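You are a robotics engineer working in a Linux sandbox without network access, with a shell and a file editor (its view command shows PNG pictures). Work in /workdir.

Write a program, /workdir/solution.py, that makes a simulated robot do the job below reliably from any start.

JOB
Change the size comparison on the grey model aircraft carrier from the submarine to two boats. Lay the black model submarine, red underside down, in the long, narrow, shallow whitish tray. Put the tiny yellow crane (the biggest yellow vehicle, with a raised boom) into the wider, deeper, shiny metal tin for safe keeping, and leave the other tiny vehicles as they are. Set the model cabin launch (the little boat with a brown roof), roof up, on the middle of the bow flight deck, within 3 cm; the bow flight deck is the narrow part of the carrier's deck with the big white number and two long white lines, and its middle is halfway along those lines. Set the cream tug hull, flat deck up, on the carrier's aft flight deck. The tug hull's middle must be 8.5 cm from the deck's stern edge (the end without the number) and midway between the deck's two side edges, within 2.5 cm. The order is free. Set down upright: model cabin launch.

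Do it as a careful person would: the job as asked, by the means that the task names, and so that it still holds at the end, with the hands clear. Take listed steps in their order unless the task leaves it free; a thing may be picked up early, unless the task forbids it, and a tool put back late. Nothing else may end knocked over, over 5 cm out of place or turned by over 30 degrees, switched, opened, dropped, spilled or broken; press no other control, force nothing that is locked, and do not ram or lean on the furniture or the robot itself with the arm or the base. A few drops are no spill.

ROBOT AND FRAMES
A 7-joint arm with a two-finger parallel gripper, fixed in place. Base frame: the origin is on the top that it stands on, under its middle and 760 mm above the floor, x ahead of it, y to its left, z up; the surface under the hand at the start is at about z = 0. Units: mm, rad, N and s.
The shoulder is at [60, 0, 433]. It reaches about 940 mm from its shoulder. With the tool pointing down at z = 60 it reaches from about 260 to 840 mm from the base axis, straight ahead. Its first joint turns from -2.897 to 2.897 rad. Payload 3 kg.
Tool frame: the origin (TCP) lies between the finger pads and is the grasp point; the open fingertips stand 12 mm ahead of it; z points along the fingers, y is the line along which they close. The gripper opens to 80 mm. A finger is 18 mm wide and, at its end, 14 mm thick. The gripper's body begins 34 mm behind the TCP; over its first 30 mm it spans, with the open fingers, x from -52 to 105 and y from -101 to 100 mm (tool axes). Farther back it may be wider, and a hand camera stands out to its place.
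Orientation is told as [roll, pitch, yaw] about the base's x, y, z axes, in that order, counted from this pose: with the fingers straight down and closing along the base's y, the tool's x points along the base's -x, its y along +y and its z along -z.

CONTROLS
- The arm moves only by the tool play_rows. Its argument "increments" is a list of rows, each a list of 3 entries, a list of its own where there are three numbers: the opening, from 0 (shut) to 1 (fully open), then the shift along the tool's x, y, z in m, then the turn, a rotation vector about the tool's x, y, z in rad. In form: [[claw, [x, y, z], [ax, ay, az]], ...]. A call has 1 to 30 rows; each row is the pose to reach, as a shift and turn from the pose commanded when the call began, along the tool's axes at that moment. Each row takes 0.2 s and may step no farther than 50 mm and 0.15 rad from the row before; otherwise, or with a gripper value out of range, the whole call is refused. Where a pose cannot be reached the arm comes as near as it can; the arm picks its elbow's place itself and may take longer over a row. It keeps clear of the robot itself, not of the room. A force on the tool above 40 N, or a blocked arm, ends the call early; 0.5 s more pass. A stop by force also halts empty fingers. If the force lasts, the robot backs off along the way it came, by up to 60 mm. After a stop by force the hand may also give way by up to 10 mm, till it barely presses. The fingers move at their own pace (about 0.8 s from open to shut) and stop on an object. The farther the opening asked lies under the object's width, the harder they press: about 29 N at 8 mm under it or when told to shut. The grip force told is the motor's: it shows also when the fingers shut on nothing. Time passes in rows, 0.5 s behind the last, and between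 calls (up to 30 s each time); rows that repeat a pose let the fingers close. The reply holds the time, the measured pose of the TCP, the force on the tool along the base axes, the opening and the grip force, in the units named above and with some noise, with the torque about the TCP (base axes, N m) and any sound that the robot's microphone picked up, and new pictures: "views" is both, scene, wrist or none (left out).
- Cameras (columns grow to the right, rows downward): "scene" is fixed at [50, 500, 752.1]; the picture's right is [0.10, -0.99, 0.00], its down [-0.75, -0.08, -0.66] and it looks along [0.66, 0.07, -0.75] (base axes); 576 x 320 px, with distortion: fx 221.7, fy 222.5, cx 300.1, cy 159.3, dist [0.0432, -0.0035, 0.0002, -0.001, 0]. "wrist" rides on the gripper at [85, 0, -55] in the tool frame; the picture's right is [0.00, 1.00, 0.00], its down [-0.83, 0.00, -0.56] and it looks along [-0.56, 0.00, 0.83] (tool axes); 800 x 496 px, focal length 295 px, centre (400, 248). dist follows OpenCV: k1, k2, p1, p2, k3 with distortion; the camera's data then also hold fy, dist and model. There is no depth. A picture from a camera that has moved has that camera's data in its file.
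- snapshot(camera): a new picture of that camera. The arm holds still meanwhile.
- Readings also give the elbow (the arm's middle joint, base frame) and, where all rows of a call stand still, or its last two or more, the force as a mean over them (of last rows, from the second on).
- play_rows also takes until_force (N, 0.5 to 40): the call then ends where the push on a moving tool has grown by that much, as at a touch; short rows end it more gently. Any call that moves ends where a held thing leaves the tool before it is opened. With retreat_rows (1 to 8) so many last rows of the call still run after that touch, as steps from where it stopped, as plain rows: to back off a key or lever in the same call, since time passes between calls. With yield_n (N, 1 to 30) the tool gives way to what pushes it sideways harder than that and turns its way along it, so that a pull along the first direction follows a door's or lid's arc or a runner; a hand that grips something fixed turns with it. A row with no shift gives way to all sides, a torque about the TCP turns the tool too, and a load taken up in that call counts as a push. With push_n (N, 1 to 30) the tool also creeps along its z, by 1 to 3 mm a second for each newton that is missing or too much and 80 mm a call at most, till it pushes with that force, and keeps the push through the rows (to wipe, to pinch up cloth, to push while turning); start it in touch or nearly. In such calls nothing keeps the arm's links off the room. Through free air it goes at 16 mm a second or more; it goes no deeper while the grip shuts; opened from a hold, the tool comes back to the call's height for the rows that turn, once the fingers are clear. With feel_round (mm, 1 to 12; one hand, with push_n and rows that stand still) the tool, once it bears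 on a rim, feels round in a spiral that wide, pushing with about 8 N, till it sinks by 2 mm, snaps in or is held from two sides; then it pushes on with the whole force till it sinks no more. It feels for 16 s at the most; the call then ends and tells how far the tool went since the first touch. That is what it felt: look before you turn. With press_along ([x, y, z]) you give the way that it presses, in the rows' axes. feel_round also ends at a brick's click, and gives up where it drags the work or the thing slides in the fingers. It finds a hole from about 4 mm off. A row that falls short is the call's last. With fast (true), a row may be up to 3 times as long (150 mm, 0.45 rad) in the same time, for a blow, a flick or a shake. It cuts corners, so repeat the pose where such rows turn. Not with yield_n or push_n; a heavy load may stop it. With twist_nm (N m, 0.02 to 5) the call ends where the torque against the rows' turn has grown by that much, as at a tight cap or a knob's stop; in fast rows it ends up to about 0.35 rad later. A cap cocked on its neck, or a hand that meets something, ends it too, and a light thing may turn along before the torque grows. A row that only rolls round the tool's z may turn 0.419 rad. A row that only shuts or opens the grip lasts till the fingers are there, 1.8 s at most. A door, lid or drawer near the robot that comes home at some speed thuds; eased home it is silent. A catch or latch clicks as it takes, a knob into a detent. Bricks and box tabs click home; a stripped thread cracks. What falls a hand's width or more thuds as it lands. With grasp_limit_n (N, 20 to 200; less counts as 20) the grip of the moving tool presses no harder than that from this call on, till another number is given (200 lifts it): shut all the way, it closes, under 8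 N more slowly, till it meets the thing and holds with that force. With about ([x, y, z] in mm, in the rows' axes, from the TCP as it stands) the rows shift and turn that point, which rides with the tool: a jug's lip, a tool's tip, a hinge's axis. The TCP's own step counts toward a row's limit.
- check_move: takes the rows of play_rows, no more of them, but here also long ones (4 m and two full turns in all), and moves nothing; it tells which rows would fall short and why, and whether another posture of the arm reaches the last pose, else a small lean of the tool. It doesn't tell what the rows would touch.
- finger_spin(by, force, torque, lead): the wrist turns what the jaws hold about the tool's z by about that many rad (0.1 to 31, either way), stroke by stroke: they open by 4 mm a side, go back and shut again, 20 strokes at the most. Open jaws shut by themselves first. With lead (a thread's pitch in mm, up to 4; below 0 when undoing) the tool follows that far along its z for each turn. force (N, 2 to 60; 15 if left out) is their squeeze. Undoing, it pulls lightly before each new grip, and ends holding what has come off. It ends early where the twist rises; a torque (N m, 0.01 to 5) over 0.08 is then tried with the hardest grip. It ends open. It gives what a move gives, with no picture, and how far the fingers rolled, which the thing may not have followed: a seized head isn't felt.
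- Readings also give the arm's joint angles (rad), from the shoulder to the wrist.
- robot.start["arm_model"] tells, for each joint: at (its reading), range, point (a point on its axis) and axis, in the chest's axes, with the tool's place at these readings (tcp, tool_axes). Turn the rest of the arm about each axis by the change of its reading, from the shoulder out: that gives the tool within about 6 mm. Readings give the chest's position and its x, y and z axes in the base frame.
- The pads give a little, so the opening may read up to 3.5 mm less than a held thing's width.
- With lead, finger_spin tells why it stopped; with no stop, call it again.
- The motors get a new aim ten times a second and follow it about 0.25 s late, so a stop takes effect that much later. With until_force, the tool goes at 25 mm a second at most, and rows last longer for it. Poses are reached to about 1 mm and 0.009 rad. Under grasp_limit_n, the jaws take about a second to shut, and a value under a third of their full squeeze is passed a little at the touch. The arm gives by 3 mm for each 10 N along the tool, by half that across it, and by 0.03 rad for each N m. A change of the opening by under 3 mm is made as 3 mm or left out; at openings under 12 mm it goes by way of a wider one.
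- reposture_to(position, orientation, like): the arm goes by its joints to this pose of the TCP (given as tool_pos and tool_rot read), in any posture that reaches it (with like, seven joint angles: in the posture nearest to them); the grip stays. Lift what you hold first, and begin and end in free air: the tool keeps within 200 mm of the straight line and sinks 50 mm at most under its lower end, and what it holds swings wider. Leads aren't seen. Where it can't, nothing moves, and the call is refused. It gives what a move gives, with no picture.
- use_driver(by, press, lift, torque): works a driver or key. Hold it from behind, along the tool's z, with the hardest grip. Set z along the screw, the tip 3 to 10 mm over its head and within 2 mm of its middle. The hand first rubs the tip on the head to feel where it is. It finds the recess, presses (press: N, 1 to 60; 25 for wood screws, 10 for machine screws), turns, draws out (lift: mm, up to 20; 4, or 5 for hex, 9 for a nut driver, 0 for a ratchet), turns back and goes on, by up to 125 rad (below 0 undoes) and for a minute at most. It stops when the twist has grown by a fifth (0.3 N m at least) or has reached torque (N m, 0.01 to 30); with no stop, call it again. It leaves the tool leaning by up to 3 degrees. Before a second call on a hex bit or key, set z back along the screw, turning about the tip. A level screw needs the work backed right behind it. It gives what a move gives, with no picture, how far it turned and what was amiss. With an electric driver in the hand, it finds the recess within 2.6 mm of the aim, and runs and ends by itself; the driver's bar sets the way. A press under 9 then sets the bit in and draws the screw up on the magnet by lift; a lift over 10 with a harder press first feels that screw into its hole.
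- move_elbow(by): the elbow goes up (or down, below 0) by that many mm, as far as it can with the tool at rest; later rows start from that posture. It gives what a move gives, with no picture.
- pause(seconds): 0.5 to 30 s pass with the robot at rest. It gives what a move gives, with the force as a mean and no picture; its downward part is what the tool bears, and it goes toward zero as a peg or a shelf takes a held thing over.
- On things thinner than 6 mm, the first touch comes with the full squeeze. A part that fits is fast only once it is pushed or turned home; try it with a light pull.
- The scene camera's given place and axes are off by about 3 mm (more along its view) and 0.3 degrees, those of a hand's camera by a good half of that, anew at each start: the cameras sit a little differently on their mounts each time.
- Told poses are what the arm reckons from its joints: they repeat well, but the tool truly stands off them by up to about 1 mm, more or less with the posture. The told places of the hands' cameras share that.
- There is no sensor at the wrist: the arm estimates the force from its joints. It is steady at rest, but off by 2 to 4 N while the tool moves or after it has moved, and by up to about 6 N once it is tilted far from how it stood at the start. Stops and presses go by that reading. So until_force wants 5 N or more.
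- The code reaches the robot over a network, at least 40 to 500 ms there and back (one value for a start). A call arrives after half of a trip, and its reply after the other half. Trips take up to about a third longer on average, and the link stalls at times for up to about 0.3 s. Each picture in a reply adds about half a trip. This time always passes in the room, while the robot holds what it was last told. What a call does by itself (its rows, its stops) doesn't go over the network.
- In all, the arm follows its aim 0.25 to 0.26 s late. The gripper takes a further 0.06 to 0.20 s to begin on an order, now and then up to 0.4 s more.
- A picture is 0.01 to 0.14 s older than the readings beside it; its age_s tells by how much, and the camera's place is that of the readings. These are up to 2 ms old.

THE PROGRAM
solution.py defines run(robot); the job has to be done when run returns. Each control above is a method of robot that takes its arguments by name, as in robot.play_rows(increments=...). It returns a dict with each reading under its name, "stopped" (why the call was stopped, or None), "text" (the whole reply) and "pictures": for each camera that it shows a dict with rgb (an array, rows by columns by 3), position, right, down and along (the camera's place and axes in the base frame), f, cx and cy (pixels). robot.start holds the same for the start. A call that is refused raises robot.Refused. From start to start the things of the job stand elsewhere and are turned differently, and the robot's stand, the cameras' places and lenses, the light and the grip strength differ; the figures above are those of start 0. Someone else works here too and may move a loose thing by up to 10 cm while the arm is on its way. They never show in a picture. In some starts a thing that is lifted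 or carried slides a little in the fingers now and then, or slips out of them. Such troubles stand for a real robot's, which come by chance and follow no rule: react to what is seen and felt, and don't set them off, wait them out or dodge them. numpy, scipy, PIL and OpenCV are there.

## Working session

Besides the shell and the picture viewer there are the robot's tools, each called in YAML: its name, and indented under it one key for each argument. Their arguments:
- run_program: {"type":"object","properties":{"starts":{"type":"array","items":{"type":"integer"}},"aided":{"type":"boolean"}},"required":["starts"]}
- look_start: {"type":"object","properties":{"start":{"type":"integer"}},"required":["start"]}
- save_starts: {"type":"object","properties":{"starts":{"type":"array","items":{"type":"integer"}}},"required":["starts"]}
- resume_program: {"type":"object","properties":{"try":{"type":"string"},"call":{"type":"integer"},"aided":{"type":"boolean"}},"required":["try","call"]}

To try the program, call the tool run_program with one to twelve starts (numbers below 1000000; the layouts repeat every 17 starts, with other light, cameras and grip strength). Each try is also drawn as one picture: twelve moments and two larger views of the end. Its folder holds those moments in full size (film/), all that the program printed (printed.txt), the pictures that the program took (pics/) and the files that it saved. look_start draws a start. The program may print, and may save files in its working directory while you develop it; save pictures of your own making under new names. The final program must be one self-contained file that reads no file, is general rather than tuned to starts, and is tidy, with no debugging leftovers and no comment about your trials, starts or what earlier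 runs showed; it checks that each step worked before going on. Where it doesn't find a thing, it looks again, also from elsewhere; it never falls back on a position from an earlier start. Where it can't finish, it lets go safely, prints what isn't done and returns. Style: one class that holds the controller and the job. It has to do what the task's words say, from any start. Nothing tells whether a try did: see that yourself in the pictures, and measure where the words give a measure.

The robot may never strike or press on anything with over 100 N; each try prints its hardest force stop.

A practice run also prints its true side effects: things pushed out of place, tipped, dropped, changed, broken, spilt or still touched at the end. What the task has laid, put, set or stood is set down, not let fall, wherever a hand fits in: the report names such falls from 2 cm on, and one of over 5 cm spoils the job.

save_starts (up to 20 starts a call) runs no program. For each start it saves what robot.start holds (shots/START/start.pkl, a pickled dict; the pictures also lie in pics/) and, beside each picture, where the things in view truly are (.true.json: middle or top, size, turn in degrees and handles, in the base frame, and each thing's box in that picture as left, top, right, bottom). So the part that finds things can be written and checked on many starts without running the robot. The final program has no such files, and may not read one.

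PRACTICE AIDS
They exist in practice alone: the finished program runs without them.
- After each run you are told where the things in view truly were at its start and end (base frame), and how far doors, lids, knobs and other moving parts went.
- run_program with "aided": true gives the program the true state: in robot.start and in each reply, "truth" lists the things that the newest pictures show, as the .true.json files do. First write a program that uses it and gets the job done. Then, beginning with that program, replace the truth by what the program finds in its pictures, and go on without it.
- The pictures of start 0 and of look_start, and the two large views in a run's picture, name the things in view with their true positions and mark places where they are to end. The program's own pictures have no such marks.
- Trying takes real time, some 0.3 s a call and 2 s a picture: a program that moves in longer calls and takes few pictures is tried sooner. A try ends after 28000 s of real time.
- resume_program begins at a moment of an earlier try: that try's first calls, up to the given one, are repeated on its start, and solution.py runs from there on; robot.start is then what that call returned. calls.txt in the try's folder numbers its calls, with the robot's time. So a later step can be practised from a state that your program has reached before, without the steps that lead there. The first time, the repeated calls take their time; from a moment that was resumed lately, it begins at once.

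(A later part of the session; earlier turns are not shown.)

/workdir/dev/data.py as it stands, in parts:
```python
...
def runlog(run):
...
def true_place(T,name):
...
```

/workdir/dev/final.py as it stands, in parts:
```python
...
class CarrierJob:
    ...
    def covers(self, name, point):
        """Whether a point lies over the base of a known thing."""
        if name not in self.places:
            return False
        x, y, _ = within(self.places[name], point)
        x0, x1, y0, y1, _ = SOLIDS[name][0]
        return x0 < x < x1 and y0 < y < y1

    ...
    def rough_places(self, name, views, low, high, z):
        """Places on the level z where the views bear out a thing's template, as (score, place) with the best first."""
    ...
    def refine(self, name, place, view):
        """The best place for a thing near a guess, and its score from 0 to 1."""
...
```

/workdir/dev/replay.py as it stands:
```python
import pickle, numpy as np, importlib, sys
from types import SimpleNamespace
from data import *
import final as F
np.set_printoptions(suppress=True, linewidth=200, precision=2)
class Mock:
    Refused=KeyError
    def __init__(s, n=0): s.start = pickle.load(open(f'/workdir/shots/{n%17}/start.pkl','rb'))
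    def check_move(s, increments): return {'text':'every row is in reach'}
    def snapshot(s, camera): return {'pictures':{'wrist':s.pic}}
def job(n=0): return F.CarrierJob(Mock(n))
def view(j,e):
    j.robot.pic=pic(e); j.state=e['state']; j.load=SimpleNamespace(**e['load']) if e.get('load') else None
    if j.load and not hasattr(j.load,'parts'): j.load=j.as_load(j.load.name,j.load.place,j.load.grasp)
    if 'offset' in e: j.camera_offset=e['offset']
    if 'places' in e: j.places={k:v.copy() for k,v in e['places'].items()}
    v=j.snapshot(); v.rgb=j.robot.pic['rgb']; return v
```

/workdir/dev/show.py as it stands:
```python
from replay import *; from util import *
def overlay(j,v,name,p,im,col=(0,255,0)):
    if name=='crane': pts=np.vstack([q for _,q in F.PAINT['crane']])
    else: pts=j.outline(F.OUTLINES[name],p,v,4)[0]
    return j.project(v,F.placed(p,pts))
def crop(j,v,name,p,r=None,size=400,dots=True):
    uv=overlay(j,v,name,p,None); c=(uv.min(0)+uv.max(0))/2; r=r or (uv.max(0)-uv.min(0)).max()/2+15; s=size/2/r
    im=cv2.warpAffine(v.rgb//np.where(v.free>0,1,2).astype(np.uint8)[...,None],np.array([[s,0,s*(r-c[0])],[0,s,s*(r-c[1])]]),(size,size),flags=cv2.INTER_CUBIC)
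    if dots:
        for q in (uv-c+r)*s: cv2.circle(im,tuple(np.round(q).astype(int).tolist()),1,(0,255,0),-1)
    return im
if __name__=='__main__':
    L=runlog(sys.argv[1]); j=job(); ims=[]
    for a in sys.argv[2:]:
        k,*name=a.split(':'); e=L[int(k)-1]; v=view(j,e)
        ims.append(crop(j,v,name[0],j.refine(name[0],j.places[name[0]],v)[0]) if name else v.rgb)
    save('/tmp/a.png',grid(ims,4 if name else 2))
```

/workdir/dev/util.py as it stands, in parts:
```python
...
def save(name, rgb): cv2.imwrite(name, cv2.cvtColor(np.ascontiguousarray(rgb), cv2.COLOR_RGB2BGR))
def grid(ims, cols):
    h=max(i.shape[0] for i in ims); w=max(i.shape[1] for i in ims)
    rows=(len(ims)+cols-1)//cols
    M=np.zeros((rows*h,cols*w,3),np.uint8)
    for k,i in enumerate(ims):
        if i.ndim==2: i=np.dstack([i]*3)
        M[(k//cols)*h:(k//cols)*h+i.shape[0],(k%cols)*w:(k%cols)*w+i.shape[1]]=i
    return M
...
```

run_program:
  starts: [68,69,70,71,72,73,74,75,76,77,78,79]
  aided: true

```text
start 68: the program ran to its end; ended at 247 s after 110 calls; force stops 0; side effects: none; picture: runs/017_start68/film.png
truly, at the start (base frame, mm): model submarine middle [619.0, 215.0, 99.0], turned -87.0 degrees; weighing tray top [324.0, 156.0, 1.0], turned -86.0 degrees; tiny crash crane middle [623.0, 388.0, 92.0], turned -90.0 degrees; offcut tin middle [394.0, 483.0, 14.0], turned -64.0 degrees; model cabin launch middle [249.0, 443.0, 16.0], turned -90.0 degrees; bow flight deck top [652.0, 580.0, 82.0], turned -90.0 degrees; tug hull middle [362.0, 682.0, 10.0], turned -85.0 degrees; aft flight deck top [638.0, 215.0, 82.0], turned -90.0 degrees; booklet cover middle [464.0, 130.0, 3.0], turned to -0.0 degrees (shut 0.0, open 180.0); stubby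 thick light offcut middle [490.0, 162.0, 5.0], turned -90.0 degrees; instruction booklet middle [464.0, 130.0, 1.0], turned -91.0 degrees; thin dark sprue rod middle [497.0, 164.0, 4.0], turned -87.0 degrees; light runner with three pins middle [518.0, 155.0, 5.0], turned -90.0 degrees; plain light sprue rod middle [529.0, 140.0, 4.0], turned -90.0 degrees; long light runner with a short branch middle [508.0, 180.0, 5.0], turned -90.0 degrees; long light runner with a long branch middle [497.0, 186.0, 5.0], turned -90.0 degrees
truly, at the end (base frame, mm): model submarine middle [322.0, 156.0, 21.0], turned -86.0 degrees; weighing tray top [324.0, 156.0, 1.0], turned -86.0 degrees; tiny crash crane middle [394.0, 484.0, 14.0], turned -43.0 degrees; offcut tin middle [394.0, 483.0, 14.0], turned -64.0 degrees; model cabin launch middle [654.0, 580.0, 98.0], turned 51.0 degrees; bow flight deck top [652.0, 580.0, 82.0], turned -90.0 degrees; tug hull middle [636.0, 214.0, 92.0], turned -89.0 degrees; aft flight deck top [638.0, 215.0, 82.0], turned -90.0 degrees; short dark pinned offcut middle [537.0, 225.0, 4.0], turned -90.0 degrees; thick dark runner with an end pin middle [531.0, 188.0, 5.0], turned -90.0 degrees; dark T-shaped runner middle [521.0, 205.0, 5.0], turned -90.0 degrees; very thin light sprue rod middle [514.0, 193.0, 4.0], turned -90.0 degrees; light runner with three pins middle [518.0, 155.0, 5.0], turned -90.0 degrees; long light runner with a short branch middle [508.0, 180.0, 5.0], turned -90.0 degrees; plain light sprue rod middle [529.0, 140.0, 4.0], turned -90.0 degrees; short light pinned offcut middle [500.0, 200.0, 4.0], turned -90.0 degrees
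truly, parts that move: booklet cover turns from 0 (shut) to 180 (open) degrees: -0 at the start, -0 to -0 on the way, -0 at the end; dial turns from 0 (shut) to 355 (open) degrees: 0 at the start, 0 to 0 on the way, 0 at the end; turntable platter turns from 0 (shut) to 360 (open) degrees: -0 at the start, -0 to -0 on the way, -0 at the end; kitchen scale tare button slides from 0 (shut) to 2 (open) mm: -0 at the start, -0 to -0 on the way, -0 at the end
Done: submarine in the tray, crane in the tin, launch on the bow deck, tug hull on the aft deck.

start 69: the program ran to its end; ended at 259 s after 127 calls; force stops 0; side effects: none; picture: runs/017_start69/film.png
truly, at the start (base frame, mm): model submarine middle [619.0, 165.0, 99.0], turned -87.0 degrees; weighing tray top [320.0, 162.0, 1.0], turned 87.0 degrees; tiny crash crane middle [623.0, 338.0, 92.0], turned -90.0 degrees; offcut tin middle [389.0, 455.0, 14.0], turned -88.0 degrees; model cabin launch middle [238.0, 159.0, 16.0], turned -90.0 degrees; bow flight deck top [652.0, 530.0, 82.0], turned -90.0 degrees; tug hull middle [355.0, 587.0, 10.0], turned -85.0 degrees; aft flight deck top [638.0, 165.0, 82.0], turned -90.0 degrees; stubby thick light offcut middle [490.0, 112.0, 5.0], turned -90.0 degrees; long light runner with a long branch middle [497.0, 136.0, 5.0], turned -90.0 degrees; thin dark sprue rod middle [497.0, 114.0, 4.0], turned -87.0 degrees; thin dark sprue rod middle [492.0, 135.0, 4.0], turned -90.0 degrees; long light runner with a short branch middle [508.0, 130.0, 5.0], turned -90.0 degrees; short light pinned offcut middle [500.0, 150.0, 4.0], turned -90.0 degrees; light runner with three pins middle [518.0, 105.0, 5.0], turned -90.0 degrees; very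 thin light sprue rod middle [514.0, 143.0, 4.0], turned -90.0 degrees
truly, at the end (base frame, mm): model submarine middle [320.0, 162.0, 21.0], turned -93.0 degrees; weighing tray top [320.0, 162.0, 1.0], turned 87.0 degrees; tiny crash crane middle [389.0, 455.0, 14.0], turned -68.0 degrees; offcut tin middle [389.0, 455.0, 14.0], turned -88.0 degrees; bow flight deck top [652.0, 530.0, 82.0], turned -90.0 degrees; tug hull middle [636.0, 167.0, 92.0], turned -90.0 degrees; aft flight deck top [638.0, 165.0, 82.0], turned -90.0 degrees; short dark pinned offcut middle [537.0, 175.0, 4.0], turned -90.0 degrees; thick dark runner with an end pin middle [531.0, 138.0, 5.0], turned -90.0 degrees; dark T-shaped runner middle [521.0, 155.0, 5.0], turned -90.0 degrees; very thin light sprue rod middle [514.0, 143.0, 4.0], turned -90.0 degrees; long light runner with a short branch middle [508.0, 130.0, 5.0], turned -90.0 degrees; light runner with three pins middle [518.0, 105.0, 5.0], turned -90.0 degrees; plain light sprue rod middle [529.0, 90.0, 4.0], turned -90.0 degrees; short light pinned offcut middle [500.0, 150.0, 4.0], turned -90.0 degrees; long light runner with a long branch middle [497.0, 136.0, 5.0], turned -90.0 degrees
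truly, parts that move: dial turns from 0 (shut) to 355 (open) degrees: 0 at the start, 0 to 0 on the way, 0 at the end; booklet cover turns from 0 (shut) to 180 (open) degrees: -0 at the start, -0 to -0 on the way, -0 at the end; turntable platter turns from 0 (shut) to 360 (open) degrees: -0 at the start, -0 to -0 on the way, -0 at the end; kitchen scale tare button slides from 0 (shut) to 2 (open) mm: -0 at the start, -0 to -0 on the way, -0 at the end
Done: submarine in the tray, crane in the tin, launch on the bow deck, tug hull on the aft deck.

start 70: the program ran to its end; ended at 273 s after 114 calls; force stops 0; side effects: none; picture: runs/017_start70/film.png
truly, at the start (base frame, mm): model submarine middle [619.0, 265.0, 99.0], turned -87.0 degrees; weighing tray top [290.0, 229.0, 1.0], turned 105.0 degrees; tiny crash crane middle [623.0, 438.0, 92.0], turned -90.0 degrees; offcut tin middle [350.0, 530.0, 14.0], turned 0.0 degrees; model cabin launch middle [418.0, 354.0, 16.0], turned -90.0 degrees; bow flight deck top [652.0, 630.0, 82.0], turned -90.0 degrees; tug hull middle [372.0, 746.0, 10.0], turned -85.0 degrees; aft flight deck top [638.0, 265.0, 82.0], turned -90.0 degrees; plain light sprue rod middle [529.0, 190.0, 4.0], turned -90.0 degrees; light runner with three pins middle [518.0, 205.0, 5.0], turned -90.0 degrees; booklet cover middle [464.0, 180.0, 3.0], turned to -0.0 degrees (shut 0.0, open 180.0); stubby thick light offcut middle [490.0, 212.0, 5.0], turned -90.0 degrees; thin dark sprue rod middle [497.0, 214.0, 4.0], turned -87.0 degrees; instruction booklet middle [464.0, 180.0, 1.0], turned -91.0 degrees; long light runner with a short branch middle [508.0, 230.0, 5.0], turned -90.0 degrees; thick dark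 runner with an end pin middle [531.0, 238.0, 5.0], turned -90.0 degrees
truly, at the end (base frame, mm): model submarine middle [292.0, 224.0, 21.0], turned -75.0 degrees; weighing tray top [291.0, 229.0, 1.0], turned 105.0 degrees; offcut tin middle [350.0, 530.0, 14.0], turned 0.0 degrees; tug hull middle [638.0, 262.0, 92.0], turned -90.0 degrees; aft flight deck top [638.0, 265.0, 82.0], turned -90.0 degrees; short dark pinned offcut middle [537.0, 275.0, 4.0], turned -90.0 degrees; model aircraft carrier middle [636.0, 454.0, 96.0], turned -90.0 degrees; thick dark runner with an end pin middle [531.0, 238.0, 5.0], turned -90.0 degrees; dark T-shaped runner middle [521.0, 255.0, 5.0], turned -90.0 degrees; very thin light sprue rod middle [514.0, 243.0, 4.0], turned -90.0 degrees; long light runner with a short branch middle [508.0, 230.0, 5.0], turned -90.0 degrees; short light pinned offcut middle [500.0, 250.0, 4.0], turned -90.0 degrees; short thin dark sprue rod middle [498.0, 277.0, 4.0], turned -90.0 degrees; light runner with three pins middle [518.0, 205.0, 5.0], turned -90.0 degrees; long light runner with a long branch middle [497.0, 236.0, 5.0], turned -90.0 degrees; plain light sprue rod middle [529.0, 190.0, 4.0], turned -90.0 degrees
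truly, parts that move: booklet cover turns from 0 (shut) to 180 (open) degrees: -0 at the start, -0 to -0 on the way, -0 at the end; dial turns from 0 (shut) to 355 (open) degrees: 0 at the start, 0 to 0 on the way, 0 at the end; kitchen scale tare button slides from 0 (shut) to 2 (open) mm: -0 at the start, -0 to -0 on the way, -0 at the end
Done: submarine in the tray, crane in the tin, launch on the bow deck, tug hull on the aft deck.

start 71: the program ran to its end; ended at 267 s after 134 calls; force stops 0; side effects: none; picture: runs/017_start71/film.png
truly, at the start (base frame, mm): model submarine middle [619.0, 265.0, 99.0], turned -87.0 degrees; weighing tray top [347.0, 310.0, 1.0], turned 95.0 degrees; tiny crash crane middle [623.0, 438.0, 92.0], turned -90.0 degrees; offcut tin middle [303.0, 516.0, 14.0], turned -87.0 degrees; model cabin launch middle [206.0, 429.0, 16.0], turned -90.0 degrees; bow flight deck top [652.0, 630.0, 82.0], turned -90.0 degrees; tug hull middle [434.0, 683.0, 10.0], turned -85.0 degrees; aft flight deck top [638.0, 265.0, 82.0], turned -90.0 degrees; tiny jet middle [190.0, 272.0, 4.0], turned -90.0 degrees; spare runner middle [190.0, 270.0, 2.0], turned -90.0 degrees; frigate hull middle [180.0, 690.0, 9.0], turned -93.0 degrees; weighing tray middle [347.0, 310.0, 7.0], turned 95.0 degrees; cork sanding block middle [190.0, 100.0, 12.0], turned -82.0 degrees; destroyer hull middle [250.0, 700.0, 9.0], turned -78.0 degrees
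truly, at the end (base frame, mm): model submarine middle [345.0, 310.0, 21.0], turned -85.0 degrees; weighing tray top [347.0, 310.0, 1.0], turned 95.0 degrees; tiny crash crane middle [302.0, 518.0, 14.0], turned -112.0 degrees; offcut tin middle [303.0, 516.0, 14.0], turned -87.0 degrees; model cabin launch middle [655.0, 630.0, 98.0], turned 49.0 degrees; bow flight deck top [652.0, 630.0, 82.0], turned -90.0 degrees; tug hull middle [639.0, 265.0, 92.0], turned -90.0 degrees; aft flight deck top [638.0, 265.0, 82.0], turned -90.0 degrees; thick dark runner with an end pin middle [531.0, 238.0, 5.0], turned -90.0 degrees; short dark pinned offcut middle [537.0, 275.0, 4.0], turned -90.0 degrees; dark T-shaped runner middle [521.0, 255.0, 5.0], turned -90.0 degrees; very thin light sprue rod middle [514.0, 243.0, 4.0], turned -90.0 degrees; plain light sprue rod middle [529.0, 190.0, 4.0], turned -90.0 degrees; light runner with three pins middle [518.0, 205.0, 5.0], turned -90.0 degrees; long light runner with a short branch middle [508.0, 230.0, 5.0], turned -90.0 degrees; short light pinned offcut middle [500.0, 250.0, 4.0], turned -90.0 degrees
truly, parts that move: dial turns from 0 (shut) to 355 (open) degrees: 0 at the start, 0 to 0 on the way, 0 at the end; booklet cover turns from 0 (shut) to 180 (open) degrees: -0 at the start, -0 to -0 on the way, -0 at the end
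submarine: it does not show where it was
Done: submarine in the tray, crane in the tin, launch on the bow deck, tug hull on the aft deck.

start 72: the program ran to its end; ended at 256 s after 110 calls; force stops 0; side effects: none; picture: runs/017_start72/film.png
truly, at the start (base frame, mm): model submarine middle [619.0, 215.0, 99.0], turned -87.0 degrees; weighing tray top [301.0, 200.0, 1.0], turned -125.0 degrees; tiny crash crane middle [623.0, 388.0, 92.0], turned -90.0 degrees; offcut tin middle [223.0, 393.0, 14.0], turned 97.0 degrees; model cabin launch middle [389.0, 447.0, 16.0], turned -90.0 degrees; bow flight deck top [652.0, 580.0, 82.0], turned -90.0 degrees; tug hull middle [369.0, 591.0, 10.0], turned -85.0 degrees; aft flight deck top [638.0, 215.0, 82.0], turned -90.0 degrees; sprue corner middle [497.0, 262.0, 2.0], turned -90.0 degrees; short light pinned offcut middle [500.0, 200.0, 4.0], turned -90.0 degrees; tiny tow tractor middle [623.0, 444.0, 87.0], turned -90.0 degrees; dark T-shaped runner middle [521.0, 205.0, 5.0], turned -90.0 degrees; long light runner with a long branch middle [497.0, 186.0, 5.0], turned -90.0 degrees; thin dark sprue rod middle [492.0, 185.0, 4.0], turned -90.0 degrees; long light runner with a short branch middle [508.0, 180.0, 5.0], turned -90.0 degrees; tiny tow tractor middle [639.0, 438.0, 87.0], turned -90.0 degrees
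truly, at the end (base frame, mm): model submarine middle [301.0, 200.0, 21.0], turned -125.0 degrees; weighing tray top [301.0, 200.0, 1.0], turned -124.0 degrees; offcut tin middle [223.0, 393.0, 14.0], turned 97.0 degrees; model cabin launch middle [655.0, 580.0, 98.0], turned 50.0 degrees; bow flight deck top [652.0, 580.0, 82.0], turned -90.0 degrees; tug hull middle [636.0, 213.0, 92.0], turned -90.0 degrees; aft flight deck top [638.0, 215.0, 82.0], turned -90.0 degrees; thick dark runner with an end pin middle [531.0, 188.0, 5.0], turned -90.0 degrees; short dark pinned offcut middle [537.0, 225.0, 4.0], turned -90.0 degrees; dark T-shaped runner middle [521.0, 205.0, 5.0], turned -90.0 degrees; very thin light sprue rod middle [514.0, 193.0, 4.0], turned -90.0 degrees; light runner with three pins middle [518.0, 155.0, 5.0], turned -90.0 degrees; plain light sprue rod middle [529.0, 140.0, 4.0], turned -90.0 degrees; long light runner with a short branch middle [508.0, 180.0, 5.0], turned -90.0 degrees; short light pinned offcut middle [500.0, 200.0, 4.0], turned -90.0 degrees; long light runner with a long branch middle [497.0, 186.0, 5.0], turned -90.0 degrees
truly, parts that move: dial turns from 0 (shut) to 355 (open) degrees: 0 at the start, 0 to 0 on the way, 0 at the end; booklet cover turns from 0 (shut) to 180 (open) degrees: -0 at the start, -0 to -0 on the way, -0 at the end; kitchen scale tare button slides from 0 (shut) to 2 (open) mm: -0 at the start, -0 to -0 on the way, -0 at the end
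Done: submarine in the tray, crane in the tin, launch on the bow deck, tug hull on the aft deck.

start 73: the program ran to its end; ended at 263 s after 129 calls; force stops 0; side effects: none; picture: runs/017_start73/film.png
truly, at the start (base frame, mm): model submarine middle [590.0, -286.0, 99.0], turned -132.0 degrees; weighing tray top [310.0, -75.0, 1.0], turned 54.0 degrees; tiny crash crane middle [716.0, -166.0, 92.0], turned -135.0 degrees; offcut tin middle [537.0, 152.0, 14.0], turned -45.0 degrees; model cabin launch middle [363.0, -128.0, 16.0], turned -135.0 degrees; bow flight deck top [871.0, -51.0, 82.0], turned -135.0 degrees; tug hull middle [748.0, 218.0, 10.0], turned -130.0 degrees; aft flight deck top [603.0, -299.0, 82.0], turned -135.0 degrees; sprue corner middle [537.0, -166.0, 2.0], turned -135.0 degrees; short light pinned offcut middle [496.0, -212.0, 4.0], turned -135.0 degrees; long light runner with a long branch middle [483.0, -219.0, 5.0], turned -135.0 degrees; thin dark sprue rod middle [479.0, -217.0, 4.0], turned -135.0 degrees; dark T-shaped runner middle [513.0, -223.0, 5.0], turned -135.0 degrees; stubby thick light offcut middle [461.0, -231.0, 5.0], turned -135.0 degrees; long light runner with a short branch middle [486.0, -232.0, 5.0], turned -135.0 degrees; thin dark sprue rod middle [467.0, -235.0, 4.0], turned -132.0 degrees
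truly, at the end (base frame, mm): model submarine middle [310.0, -75.0, 21.0], turned -126.0 degrees; weighing tray top [310.0, -75.0, 1.0], turned 54.0 degrees; offcut tin middle [537.0, 152.0, 14.0], turned -45.0 degrees; model cabin launch middle [871.0, -50.0, 98.0], turned 45.0 degrees; bow flight deck top [871.0, -51.0, 82.0], turned -135.0 degrees; tug hull middle [602.0, -300.0, 92.0], turned -135.0 degrees; aft flight deck top [603.0, -299.0, 82.0], turned -135.0 degrees; short dark pinned offcut middle [539.0, -220.0, 4.0], turned -135.0 degrees; thick dark runner with an end pin middle [508.0, -242.0, 5.0], turned -135.0 degrees; dark T-shaped runner middle [513.0, -223.0, 5.0], turned -135.0 degrees; very thin light sprue rod middle [501.0, -227.0, 4.0], turned -135.0 degrees; long light runner with a short branch middle [486.0, -232.0, 5.0], turned -135.0 degrees; light runner with three pins middle [476.0, -256.0, 5.0], turned -135.0 degrees; plain light sprue rod middle [474.0, -275.0, 4.0], turned -135.0 degrees; short light pinned offcut middle [496.0, -212.0, 4.0], turned -135.0 degrees; long light runner with a long branch middle [483.0, -219.0, 5.0], turned -135.0 degrees
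truly, parts that move: booklet cover turns from 0 (shut) to 180 (open) degrees: -0 at the start, -0 to -0 on the way, -0 at the end; middle table drawer slides from 0 (shut) to 310 (open) mm: 0 at the start, 0 to 0 on the way, 0 at the end; kitchen scale tare button slides from 0 (shut) to 2 (open) mm: -0 at the start, -0 to -0 on the way, -0 at the end
Done: submarine in the tray, crane in the tin, launch on the bow deck, tug hull on the aft deck.

start 74: the program ran to its end; ended at 268 s after 134 calls; force stops 0; side effects: none; picture: runs/017_start74/film.png
truly, at the start (base frame, mm): model submarine middle [619.0, 265.0, 99.0], turned -87.0 degrees; weighing tray top [310.0, 200.0, 1.0], turned -90.0 degrees; tiny crash crane middle [623.0, 438.0, 92.0], turned -90.0 degrees; offcut tin middle [343.0, 457.0, 14.0], turned -110.0 degrees; model cabin launch middle [233.0, 551.0, 16.0], turned -90.0 degrees; bow flight deck top [652.0, 630.0, 82.0], turned -90.0 degrees; tug hull middle [371.0, 650.0, 10.0], turned -85.0 degrees; aft flight deck top [638.0, 265.0, 82.0], turned -90.0 degrees; frigate hull middle [180.0, 690.0, 9.0], turned -93.0 degrees; destroyer hull middle [250.0, 700.0, 9.0], turned -78.0 degrees; tiny jet middle [190.0, 272.0, 4.0], turned -90.0 degrees; spare runner middle [190.0, 270.0, 2.0], turned -90.0 degrees
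truly, at the end (base frame, mm): model submarine middle [310.0, 199.0, 21.0], turned -90.0 degrees; weighing tray top [310.0, 200.0, 1.0], turned -90.0 degrees; tiny crash crane middle [343.0, 456.0, 14.0], turned -134.0 degrees; offcut tin middle [343.0, 457.0, 14.0], turned -110.0 degrees; tug hull middle [637.0, 265.0, 92.0], turned -90.0 degrees; aft flight deck top [638.0, 265.0, 82.0], turned -90.0 degrees; thick dark runner with an end pin middle [531.0, 238.0, 5.0], turned -90.0 degrees; short dark pinned offcut middle [537.0, 275.0, 4.0], turned -90.0 degrees; dark T-shaped runner middle [521.0, 255.0, 5.0], turned -90.0 degrees; very thin light sprue rod middle [514.0, 243.0, 4.0], turned -90.0 degrees; plain light sprue rod middle [529.0, 190.0, 4.0], turned -90.0 degrees; light runner with three pins middle [518.0, 205.0, 5.0], turned -90.0 degrees; long light runner with a short branch middle [508.0, 230.0, 5.0], turned -90.0 degrees; short light pinned offcut middle [500.0, 250.0, 4.0], turned -90.0 degrees; long light runner with a long branch middle [497.0, 236.0, 5.0], turned -90.0 degrees; short thin dark sprue rod middle [498.0, 277.0, 4.0], turned -90.0 degrees
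truly, parts that move: dial turns from 0 (shut) to 355 (open) degrees: 0 at the start, 0 to 0 on the way, 0 at the end; booklet cover turns from 0 (shut) to 180 (open) degrees: -0 at the start, -0 to -0 on the way, -0 at the end; turntable platter turns from 0 (shut) to 360 (open) degrees: -0 at the start, -0 to -0 on the way, -0 at the end; kitchen scale tare button slides from 0 (shut) to 2 (open) mm: -0 at the start, -0 to -0 on the way, -0 at the end
Done: submarine in the tray, crane in the tin, launch on the bow deck, tug hull on the aft deck.

start 75: the program ran to its end; ended at 255 s after 127 calls; force stops 0; side effects: none; picture: runs/017_start75/film.png
truly, at the start (base frame, mm): model submarine middle [619.0, 215.0, 99.0], turned -87.0 degrees; weighing tray top [290.0, 170.0, 1.0], turned -88.0 degrees; tiny crash crane middle [623.0, 388.0, 92.0], turned -90.0 degrees; offcut tin middle [207.0, 454.0, 14.0], turned -82.0 degrees; model cabin launch middle [456.0, 281.0, 16.0], turned -90.0 degrees; bow flight deck top [652.0, 580.0, 82.0], turned -90.0 degrees; tug hull middle [401.0, 545.0, 10.0], turned -85.0 degrees; aft flight deck top [638.0, 215.0, 82.0], turned -90.0 degrees; frigate hull middle [180.0, 640.0, 9.0], turned -93.0 degrees; destroyer hull middle [250.0, 650.0, 9.0], turned -78.0 degrees; tiny wide delta jet middle [500.0, 510.0, 8.0], turned -90.0 degrees; tiny short-winged fighter middle [498.0, 474.0, 8.0], turned -90.0 degrees; tiny narrow delta jet middle [497.0, 436.0, 9.0], turned -90.0 degrees; tiny jet middle [190.0, 222.0, 4.0], turned -90.0 degrees; spare runner middle [190.0, 220.0, 2.0], turned -90.0 degrees; aircraft sprue middle [524.0, 456.0, 18.0], turned -90.0 degrees
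truly, at the end (base frame, mm): model submarine middle [288.0, 171.0, 21.0], turned 92.0 degrees; weighing tray top [290.0, 170.0, 1.0], turned -88.0 degrees; offcut tin middle [207.0, 454.0, 14.0], turned -82.0 degrees; model cabin launch middle [652.0, 574.0, 98.0], turned -89.0 degrees; bow flight deck top [652.0, 580.0, 82.0], turned -90.0 degrees; tug hull middle [637.0, 219.0, 92.0], turned -90.0 degrees; aft flight deck top [638.0, 215.0, 82.0], turned -90.0 degrees; short dark pinned offcut middle [537.0, 225.0, 4.0], turned -90.0 degrees; thick dark runner with an end pin middle [531.0, 188.0, 5.0], turned -90.0 degrees; dark T-shaped runner middle [521.0, 205.0, 5.0], turned -90.0 degrees; very thin light sprue rod middle [514.0, 194.0, 4.0], turned -90.0 degrees; long light runner with a short branch middle [508.0, 180.0, 5.0], turned -90.0 degrees; light runner with three pins middle [518.0, 155.0, 5.0], turned -90.0 degrees; plain light sprue rod middle [529.0, 141.0, 4.0], turned -90.0 degrees; short light pinned offcut middle [500.0, 200.0, 4.0], turned -90.0 degrees; long light runner with a long branch middle [497.0, 186.0, 5.0], turned -90.0 degrees
truly, parts that move: dial turns from 0 (shut) to 355 (open) degrees: 0 at the start, 0 to 0 on the way, 0 at the end; booklet cover turns from 0 (shut) to 180 (open) degrees: -0 at the start, -0 to -0 on the way, -0 at the end
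submarine: it does not show where it was
Done: submarine in the tray, crane in the tin, launch on the bow deck, tug hull on the aft deck.

start 76: the program ran to its end; ended at 248 s after 103 calls; force stops 0; side effects: none; picture: runs/017_start76/film.png
truly, at the start (base frame, mm): model submarine middle [625.0, -250.0, 99.0], turned -132.0 degrees; weighing tray top [402.0, -52.0, 1.0], turned 62.0 degrees; tiny crash crane middle [751.0, -131.0, 92.0], turned -135.0 degrees; offcut tin middle [668.0, 141.0, 14.0], turned -60.0 degrees; model cabin launch middle [587.0, -20.0, 16.0], turned -135.0 degrees; bow flight deck top [907.0, -15.0, 82.0], turned -135.0 degrees; tug hull middle [798.0, 268.0, 10.0], turned -130.0 degrees; aft flight deck top [639.0, -264.0, 82.0], turned -135.0 degrees; frigate hull middle [615.0, 361.0, 9.0], turned -138.0 degrees; destroyer hull middle [672.0, 318.0, 9.0], turned -123.0 degrees; tiny jet middle [327.0, 58.0, 4.0], turned -135.0 degrees; spare runner middle [325.0, 57.0, 2.0], turned -135.0 degrees
truly, at the end (base frame, mm): model submarine middle [404.0, -61.0, 21.0], turned -120.0 degrees; weighing tray top [402.0, -52.0, 1.0], turned 62.0 degrees; tiny crash crane middle [668.0, 141.0, 14.0], turned -84.0 degrees; offcut tin middle [668.0, 141.0, 14.0], turned -60.0 degrees; model cabin launch middle [908.0, -16.0, 98.0], turned 6.0 degrees; tug hull middle [639.0, -262.0, 92.0], turned -135.0 degrees; aft flight deck top [639.0, -264.0, 82.0], turned -135.0 degrees; short dark pinned offcut middle [574.0, -185.0, 4.0], turned -135.0 degrees; thick dark runner with an end pin middle [543.0, -207.0, 5.0], turned -135.0 degrees; dark T-shaped runner middle [549.0, -187.0, 5.0], turned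 -135.0 degrees; very thin light sprue rod middle [536.0, -191.0, 4.0], turned -135.0 degrees; long light runner with a short branch middle [522.0, -197.0, 5.0], turned -135.0 degrees; light runner with three pins middle [511.0, -221.0, 5.0], turned -135.0 degrees; plain light sprue rod middle [509.0, -239.0, 4.0], turned -135.0 degrees; short light pinned offcut middle [531.0, -177.0, 4.0], turned -135.0 degrees; long light runner with a long branch middle [519.0, -184.0, 5.0], turned -135.0 degrees
truly, parts that move: booklet cover turns from 0 (shut) to 180 (open) degrees: -0 at the start, -0 to -0 on the way, -0 at the end; kitchen scale tare button slides from 0 (shut) to 2 (open) mm: -0 at the start, -0 to -0 on the way, -0 at the end
submarine: it slipped out of the fingers
Done: submarine in the tray, crane in the tin, launch on the bow deck, tug hull on the aft deck.

start 77: the program ran to its end; ended at 566 s after 308 calls; force stops 0; side effects: none; picture: runs/017_start77/film.png
truly, at the start (base frame, mm): model submarine middle [619.0, 265.0, 99.0], turned -87.0 degrees; weighing tray top [265.0, 287.0, 1.0], turned -90.0 degrees; tiny crash crane middle [623.0, 438.0, 92.0], turned -90.0 degrees; offcut tin middle [376.0, 374.0, 14.0], turned -63.0 degrees; model cabin launch middle [456.0, 505.0, 16.0], turned -90.0 degrees; bow flight deck top [652.0, 630.0, 82.0], turned -90.0 degrees; tug hull middle [384.0, 697.0, 10.0], turned -85.0 degrees; aft flight deck top [638.0, 265.0, 82.0], turned -90.0 degrees; short light pinned offcut middle [500.0, 250.0, 4.0], turned -90.0 degrees; sprue corner middle [497.0, 313.0, 2.0], turned -90.0 degrees; long light runner with a long branch middle [497.0, 236.0, 5.0], turned -90.0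 degrees; thin dark sprue rod middle [492.0, 235.0, 4.0], turned -90.0 degrees; stubby thick light offcut middle [490.0, 212.0, 5.0], turned -90.0 degrees; long light runner with a short branch middle [508.0, 230.0, 5.0], turned -90.0 degrees; dark T-shaped runner middle [521.0, 255.0, 5.0], turned -90.0 degrees; thin dark sprue rod middle [497.0, 214.0, 4.0], turned -87.0 degrees
truly, at the end (base frame, mm): model submarine middle [317.0, 301.0, 15.0], turned -80.0 degrees; weighing tray top [263.0, 287.0, 1.0], turned -90.0 degrees; offcut tin middle [376.0, 374.0, 14.0], turned -63.0 degrees; model cabin launch middle [654.0, 632.0, 98.0], turned 50.0 degrees; tug hull middle [637.0, 267.0, 92.0], turned -89.0 degrees; aft flight deck top [638.0, 265.0, 82.0], turned -90.0 degrees; short dark pinned offcut middle [537.0, 275.0, 4.0], turned -90.0 degrees; thick dark runner with an end pin middle [531.0, 238.0, 5.0], turned -90.0 degrees; dark T-shaped runner middle [521.0, 255.0, 5.0], turned -90.0 degrees; very thin light sprue rod middle [514.0, 244.0, 4.0], turned -90.0 degrees; light runner with three pins middle [518.0, 205.0, 5.0], turned -90.0 degrees; long light runner with a short branch middle [508.0, 230.0, 5.0], turned -90.0 degrees; plain light sprue rod middle [529.0, 191.0, 4.0], turned -90.0 degrees; short light pinned offcut middle [500.0, 250.0, 4.0], turned -90.0 degrees; long light runner with a long branch middle [497.0, 236.0, 5.0], turned -90.0 degrees; short thin dark sprue rod middle [498.0, 277.0, 4.0], turned -90.0 degrees
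truly, parts that move: dial turns from 0 (shut) to 355 (open) degrees: 0 at the start, 0 to 0 on the way, 0 at the end; booklet cover turns from 0 (shut) to 180 (open) degrees: -0 at the start, -0 to -0 on the way, -0 at the end; turntable platter turns from 0 (shut) to 360 (open) degrees: -0 at the start, -0 to -0 on the way, -0 at the end; kitchen scale tare button slides from 0 (shut) to 2 (open) mm: -0 at the start, -0 to -0 on the way, -0 at the end
submarine: it does not show where it was
submarine: it slipped out of the fingers
submarine: something is in the way of the hand
submarine: something is in the way of the hand
submarine: something is in the way of the hand
submarine: something is in the way of the hand
submarine: something is in the way of the hand
submarine: something is in the way of the hand
submarine: something is in the way of the hand
submarine: something is in the way of the hand
submarine: something is in the way of the hand
submarine: something is in the way of the hand
submarine: something is in the way of the hand
submarine: something is in the way of the hand
submarine: something is in the way of the hand
Not done: the submarine is not in its place at the tray.

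start 78: the program ran to its end; ended at 291 s after 129 calls; force stops 0; side effects: none; picture: runs/017_start78/film.png
truly, at the start (base frame, mm): model submarine middle [619.0, 265.0, 99.0], turned -87.0 degrees; weighing tray top [317.0, 205.0, 1.0], turned 83.0 degrees; tiny crash crane middle [623.0, 438.0, 92.0], turned -90.0 degrees; offcut tin middle [253.0, 411.0, 14.0], turned 100.0 degrees; model cabin launch middle [216.0, 546.0, 16.0], turned -90.0 degrees; bow flight deck top [652.0, 630.0, 82.0], turned -90.0 degrees; tug hull middle [331.0, 642.0, 10.0], turned -85.0 degrees; aft flight deck top [638.0, 265.0, 82.0], turned -90.0 degrees; long light runner with a long branch middle [497.0, 236.0, 5.0], turned -90.0 degrees; long light runner with a short branch middle [508.0, 230.0, 5.0], turned -90.0 degrees; dark T-shaped runner middle [521.0, 255.0, 5.0], turned -90.0 degrees; short light pinned offcut middle [500.0, 250.0, 4.0], turned -90.0 degrees; very thin light sprue rod middle [514.0, 243.0, 4.0], turned -90.0 degrees; thin dark sprue rod middle [492.0, 235.0, 4.0], turned -90.0 degrees; thick dark runner with an end pin middle [531.0, 238.0, 5.0], turned -90.0 degrees; stubby thick light offcut middle [490.0, 212.0, 5.0], turned -90.0 degrees
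truly, at the end (base frame, mm): model submarine middle [317.0, 206.0, 21.0], turned -97.0 degrees; weighing tray top [317.0, 205.0, 1.0], turned 83.0 degrees; tiny crash crane middle [253.0, 412.0, 14.0], turned -60.0 degrees; offcut tin middle [253.0, 411.0, 14.0], turned 100.0 degrees; model cabin launch middle [656.0, 631.0, 98.0], turned 49.0 degrees; bow flight deck top [652.0, 630.0, 82.0], turned -90.0 degrees; tug hull middle [637.0, 265.0, 92.0], turned -90.0 degrees; aft flight deck top [638.0, 265.0, 82.0], turned -90.0 degrees; thick dark runner with an end pin middle [531.0, 238.0, 5.0], turned -90.0 degrees; short dark pinned offcut middle [537.0, 275.0, 4.0], turned -90.0 degrees; dark T-shaped runner middle [521.0, 255.0, 5.0], turned -90.0 degrees; very thin light sprue rod middle [514.0, 243.0, 4.0], turned -90.0 degrees; plain light sprue rod middle [529.0, 190.0, 4.0], turned -90.0 degrees; light runner with three pins middle [518.0, 205.0, 5.0], turned -90.0 degrees; long light runner with a short branch middle [508.0, 230.0, 5.0], turned -90.0 degrees; short light pinned offcut middle [500.0, 250.0, 4.0], turned -90.0 degrees
truly, parts that move: dial turns from 0 (shut) to 355 (open) degrees: 0 at the start, 0 to 0 on the way, 0 at the end; booklet cover turns from 0 (shut) to 180 (open) degrees: -0 at the start, -0 to -0 on the way, -0 at the end; kitchen scale tare button slides from 0 (shut) to 2 (open) mm: -0 at the start, -0 to -0 on the way, -0 at the end
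launch: it does not show where it was
Done: submarine in the tray, crane in the tin, launch on the bow deck, tug hull on the aft deck.

start 79: the program ran to its end; ended at 248 s after 109 calls; force stops 0; side effects: none; picture: runs/017_start79/film.png
truly, at the start (base frame, mm): model submarine middle [619.0, 215.0, 99.0], turned -87.0 degrees; weighing tray top [326.0, 235.0, 1.0], turned 90.0 degrees; tiny crash crane middle [623.0, 388.0, 92.0], turned -90.0 degrees; offcut tin middle [389.0, 461.0, 14.0], turned -12.0 degrees; model cabin launch middle [429.0, 291.0, 16.0], turned -90.0 degrees; bow flight deck top [652.0, 580.0, 82.0], turned -90.0 degrees; tug hull middle [427.0, 704.0, 10.0], turned -85.0 degrees; aft flight deck top [638.0, 215.0, 82.0], turned -90.0 degrees; frigate hull middle [180.0, 640.0, 9.0], turned -93.0 degrees; tiny jet middle [190.0, 222.0, 4.0], turned -90.0 degrees; spare runner middle [190.0, 220.0, 2.0], turned -90.0 degrees; destroyer hull middle [250.0, 650.0, 9.0], turned -78.0 degrees; weighing tray middle [326.0, 235.0, 7.0], turned 90.0 degrees
truly, at the end (base frame, mm): model submarine middle [325.0, 235.0, 21.0], turned -90.0 degrees; weighing tray top [326.0, 235.0, 1.0], turned 90.0 degrees; tiny crash crane middle [388.0, 462.0, 14.0], turned -41.0 degrees; offcut tin middle [389.0, 461.0, 14.0], turned -12.0 degrees; tug hull middle [641.0, 213.0, 92.0], turned -90.0 degrees; aft flight deck top [638.0, 215.0, 82.0], turned -90.0 degrees; short dark pinned offcut middle [537.0, 225.0, 4.0], turned -90.0 degrees; thick dark runner with an end pin middle [531.0, 188.0, 5.0], turned -90.0 degrees; dark T-shaped runner middle [521.0, 205.0, 5.0], turned -90.0 degrees; very thin light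 sprue rod middle [514.0, 193.0, 4.0], turned -90.0 degrees; plain light sprue rod middle [529.0, 140.0, 4.0], turned -90.0 degrees; light runner with three pins middle [518.0, 155.0, 5.0], turned -90.0 degrees; long light runner with a short branch middle [508.0, 180.0, 5.0], turned -90.0 degrees; short light pinned offcut middle [500.0, 200.0, 4.0], turned -90.0 degrees; long light runner with a long branch middle [497.0, 186.0, 5.0], turned -90.0 degrees; short thin dark sprue rod middle [498.0, 227.0, 4.0], turned -90.0 degrees
truly, parts that move: dial turns from 0 (shut) to 355 (open) degrees: 0 at the start, 0 to 0 on the way, 0 at the end; booklet cover turns from 0 (shut) to 180 (open) degrees: -0 at the start, -0 to -0 on the way, -0 at the end; kitchen scale tare button slides from 0 (shut) to 2 (open) mm: -0 at the start, -0 to -0 on the way, -0 at the end; turntable switch slides from 0 (shut) to 10 (open) mm: 0 at the start, 0 to 0 on the way, 0 at the end
Done: submarine in the tray, crane in the tin, launch on the bow deck, tug hull on the aft deck.
```

```bash
cd /workdir/dev; python summ.py 017 | grep -v 'STOP.*touch' | cut -c1-150 | head -80
```

```text
== 017_start68  245.9
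== 017_start69  258.5
    125.3 plan launch carrier 55 None cpu 0.0
    125.3 plan launch bench 110 (array([ 0. ,  1.6, 15.5, 34. , 60. ]), 0, -10, array([424. , 264.5,   0. ,   0.6])) cpu 0.3
== 017_start70  271.6
     80.7    TRUTH moved model submarine [292.0, 224.0, 21.0] -75.0 -> [292.0, 224.0, 29.0] -75.0 4
     82.2    TRUTH moved model submarine [292.0, 224.0, 29.0] -75.0 -> [292.0, 224.0, 21.0] -75.0 3
    195.2 track#26 carrier False 0.51 d 0.6 err [-1.6 -1.1  0. ] 0° tilt None
    264.6 track#37 carrier False 0.56 d 0.5 err [-2.2 -1.4  0. ] 0° tilt None
== 017_start71  267.0
     47.4    TRUTH moved model submarine [619.0, 265.0, 99.0] -87.0 -> [656.0, 307.0, 99.0] -84.0 21
     47.4 track#8 submarine False 0.00 d 2.0 err [-37.5  41.7   3. ] -2° tilt 19
     47.4 LET_GO RuntimeError('it does not show where it was') None
     54.8    roll 36
     92.4    roll 39
     92.4 ROLL_UPRIGHT
    105.3    TRUTH moved model submarine [351.0, 311.0, 21.0] -85.0 -> [339.0, 310.0, 21.0] -85.0 17
    110.7    roll -21
    110.7 ROLL_UPRIGHT
    123.4    TRUTH moved model submarine [339.0, 310.0, 21.0] -85.0 -> [345.0, 310.0, 21.0] -85.0 4
== 017_start72  255.2
== 017_start73  262.4
    126.7 plan launch carrier 55 None cpu 1.8
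    126.7 plan launch bench 110 (array([ 0. ,  0. ,  2.5, 36. ,  0. ]), 0, 0, array([479.4, -22. ,   0. ,  -0.1])) cpu 0.6
== 017_start74  267.7
  BAD   13.1 search#4 tray 4 0.45 [ 493.55 -391.87    0.     -0.  ] err [591.9 183.5   0. ] 89° tilt None rival ['0.44', '0.43'] cpu 4.2
  BAD   46.6 search#7 tray 1 0.51 [ 492.84 -355.13    0.      0.  ] err [555.1 182.8   0. ] 90° tilt None rival ['0.42', '0.36'] cpu 0.6
  BAD   48.5 search#8 tray 1 0.50 [ 494.07 -351.66    0.      0.  ] err [551.7 184.1   0. ] 90° tilt None rival ['0.49', '0.42'] cpu 0.5
  BAD   51.9 search#9 tray 1 0.50 [ 492.31 -354.38    0.      0.  ] err [554.4 182.3   0. ] 90° tilt None rival ['0.41', '0.36'] cpu 0.5
  BAD   53.8 search#10 tray 1 0.49 [ 493.75 -351.71    0.      0.  ] err [551.7 183.7   0. ] 90° tilt None rival ['0.36', '0.36'] cpu 0.5
  BAD   53.8 search#10 tray 4 0.45 [ 493.55 -391.87    0.     -0.  ] err [591.9 183.5   0. ] 89° tilt None rival ['0.44', '0.43'] cpu 4.6
  BAD   60.4 search#11 tray 1 0.50 [ 492.62 -354.9     0.      0.  ] err [554.9 182.6   0. ] 90° tilt None rival ['0.41', '0.37'] cpu 0.6
  BAD   62.5 search#12 tray 1 0.49 [ 493.52 -351.74    0.      0.  ] err [551.7 183.5   0. ] 90° tilt None rival ['0.41', '0.37'] cpu 0.5
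  BAD   64.2 search#13 tray 1 0.51 [ 493.73 -355.31    0.      0.  ] err [555.3 183.7   0. ] 90° tilt None rival ['0.41', '0.35'] cpu 0.5
== 017_start75  255.3
     51.5    TRUTH moved model submarine [619.0, 215.0, 99.0] -87.0 -> [657.0, 286.0, 99.0] -88.0 8
     51.5 track#9 submarine False 0.00 d 2.1 err [-68.6  40.8   2. ] 1° tilt 8
     51.5 LET_GO RuntimeError('it does not show where it was') None
    246.2 track#40 tin False 0.54 d 1.1 err [ 1.3 -0.3  0. ] -179° tilt 0
== 017_start76  246.9
     68.5    STOP row 12: the held thing left the tool; the commanded pose is [403.9, -48.1, 71.5] [0.3, 0.9, 0.7] 1.3 None
     68.5 LET_GO RuntimeError('it slipped out of the fingers') None
     73.4    roll 12
    230.0    roll 12
== 017_start77  565.5
     49.9    TRUTH moved model submarine [619.0, 265.0, 99.0] -87.0 -> [628.0, 319.0, 99.0] -87.0 10
     49.9 track#8 submarine False 0.00 d 3.6 err [-49.6  11.6   2. ] 0° tilt 10
     49.9 LET_GO RuntimeError('it does not show where it was') None
     82.3    STOP row 14: the held thing left the tool; the commanded pose is [271.5, 297.7, 71.5] [1.2, 2.8, 0.6] 0.0 None
     82.3 LET_GO RuntimeError('it slipped out of the fingers') None
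  BAD   86.5 search#15 submarine 1 0.50 [320.26 302.5    0.     1.78] err [ 0.1  7.9 11. ] 0° tilt 110 rival ['0.27', '0.16'] cpu 2.7
  BAD   90.8 search#16 submarine 1 0.68 [320.31 301.17   0.     1.78] err [-1.2  8.1 11. ] 0° tilt 110 rival ['0.30'] cpu 2.6
     90.8    roll 119
     95.2 ROLL_UPRIGHT
    109.1    TRUTH moved model submarine [328.0, 304.0, 7.0] -78.0 -> [317.0, 301.0, 15.0] -80.0 50
  BAD  114.8 search#18 submarine 1 0.61 [310.23 299.     0.     1.74] err [-0.8  7.   6. ] 0° tilt 50 rival ['0.19', '0.03'] cpu 2.5
    114.8    roll 66
    129.9 LET_GO RuntimeError('something is in the way of the hand') None
  BAD  134.2 search#22 submarine 1 0.61 [310.22 299.84   0.     1.74] err [0.  6.9 6. ] 0° tilt 50 rival ['0.23', '0.01'] cpu 2.4
    134.2    roll 63
    149.3 LET_GO RuntimeError('something is in the way of the hand') None
  BAD  153.6 search#26 submarine 1 0.62 [310.27 298.88   0.     1.74] err [-0.9  7.   6. ] 0° tilt 50 rival ['0.06', '0.02'] cpu 2.6
    153.6    roll 63
    168.8 LET_GO RuntimeError('something is in the way of the hand') None
  BAD  173.1 search#30 submarine 1 0.62 [310.22 299.84   0.     1.74] err [0.  6.9 6. ] 0° tilt 50 rival ['0.24', '0.03'] cpu 2.5
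    173.1    roll 66
    188.3 LET_GO RuntimeError('something is in the way of the hand') None
  BAD  192.6 search#34 submarine 1 0.63 [310.49 298.84   0.     1.74] err [-1.   6.8  6. ] 0° tilt 50 rival ['0.07'] cpu 2.3
    192.6    roll 63
    207.5 LET_GO RuntimeError('something is in the way of the hand') None
  BAD  211.7 search#38 submarine 1 0.64 [310.74 298.15   0.     1.74] err [-1.7  6.7  6. ] 0° tilt 50 rival ['0.03', '0.00'] cpu 2.4
    211.7    roll 66
    270.9 plan launch carrier 55 None cpu 0.0
    270.9 plan launch bench 110 (array([ 0. ,  1.6, 15.5, 34. , 60. ]), 3, 0, array([279.5, 493.3,   0. ,   1.2])) cpu 0.2
  BAD  397.8 search#66 submarine 1 0.65 [309.77 298.92   0.     1.74] err [-0.8  7.5  6. ] 0° tilt 50 rival ['0.21', '0.21'] cpu 2.1
    397.8    roll 63
    412.8 LET_GO RuntimeError('something is in the way of the hand') None
  BAD  417.0 search#70 submarine 1 0.64 [310.3  299.14   0.     1.74] err [-0.7  6.9  6. ] 0° tilt 50 rival ['0.21', '0.03'] cpu 2.0
    417.0    roll 66
    431.3 LET_GO RuntimeError('something is in the way of the hand') None
```

```bash
cd /workdir/dev; cat > /tmp/n.py <<'E'
import sys; sys.path.insert(0,'/workdir/dev')
from show import *
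L=runlog('017_start74'); j=job(); ims=[]; views=[view(j,dict(e,offset=L[6]['offset'])) for e in L[:4]]; t=true_place(L[20]['truth'],'tray'); j.places={'stand':np.zeros(4),'carrier':L[6]['places']['carrier']}
print(t,[(round(float(a),2),p[:2].round().tolist()) for a,p in j.rough_places('tray',views,np.array([0,-900.]),np.array([950,900.]),0) if np.linalg.norm(p[:2]-t[:2])<40][:3])
print([(round(float(a),2),p[:2].round().tolist()) for a,p in j.rough_places('tray',views,np.array([0,-900.]),np.array([950,900.]),0) if not j.covers('carrier',p)][:12])
for v in views: print(j.refine('tray',t,v)[1]); ims.append(crop(j,v,'tray',t,size=256,dots=False))
L=runlog('017_start77'); v=view(j,L[17]); ims.append(crop(j,v,'submarine',true_place(L[17]['truth'],'submarine'),size=256,dots=False))
save('/tmp/a.png',grid(ims,5))
E
python /tmp/n.py
```

```text
[310.   200.     0.    -1.57] [(0.61, [310.0, 202.0]), (0.5, [310.0, 218.0])]
[(0.65, [370.0, -398.0]), (0.64, [378.0, -398.0]), (0.64, [478.0, -398.0]), (0.64, [488.0, -398.0]), (0.64, [360.0, -398.0]), (0.64, [442.0, -398.0]), (0.64, [396.0, -398.0]), (0.64, [500.0, -398.0]), (0.64, [454.0, -398.0]), (0.63, [334.0, -398.0]), (0.63, [418.0, -398.0]), (0.63, [312.0, -398.0])]
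0.3581996872766017
0.40609547338624813
0.6440343007367622
0.5974624438378298
```

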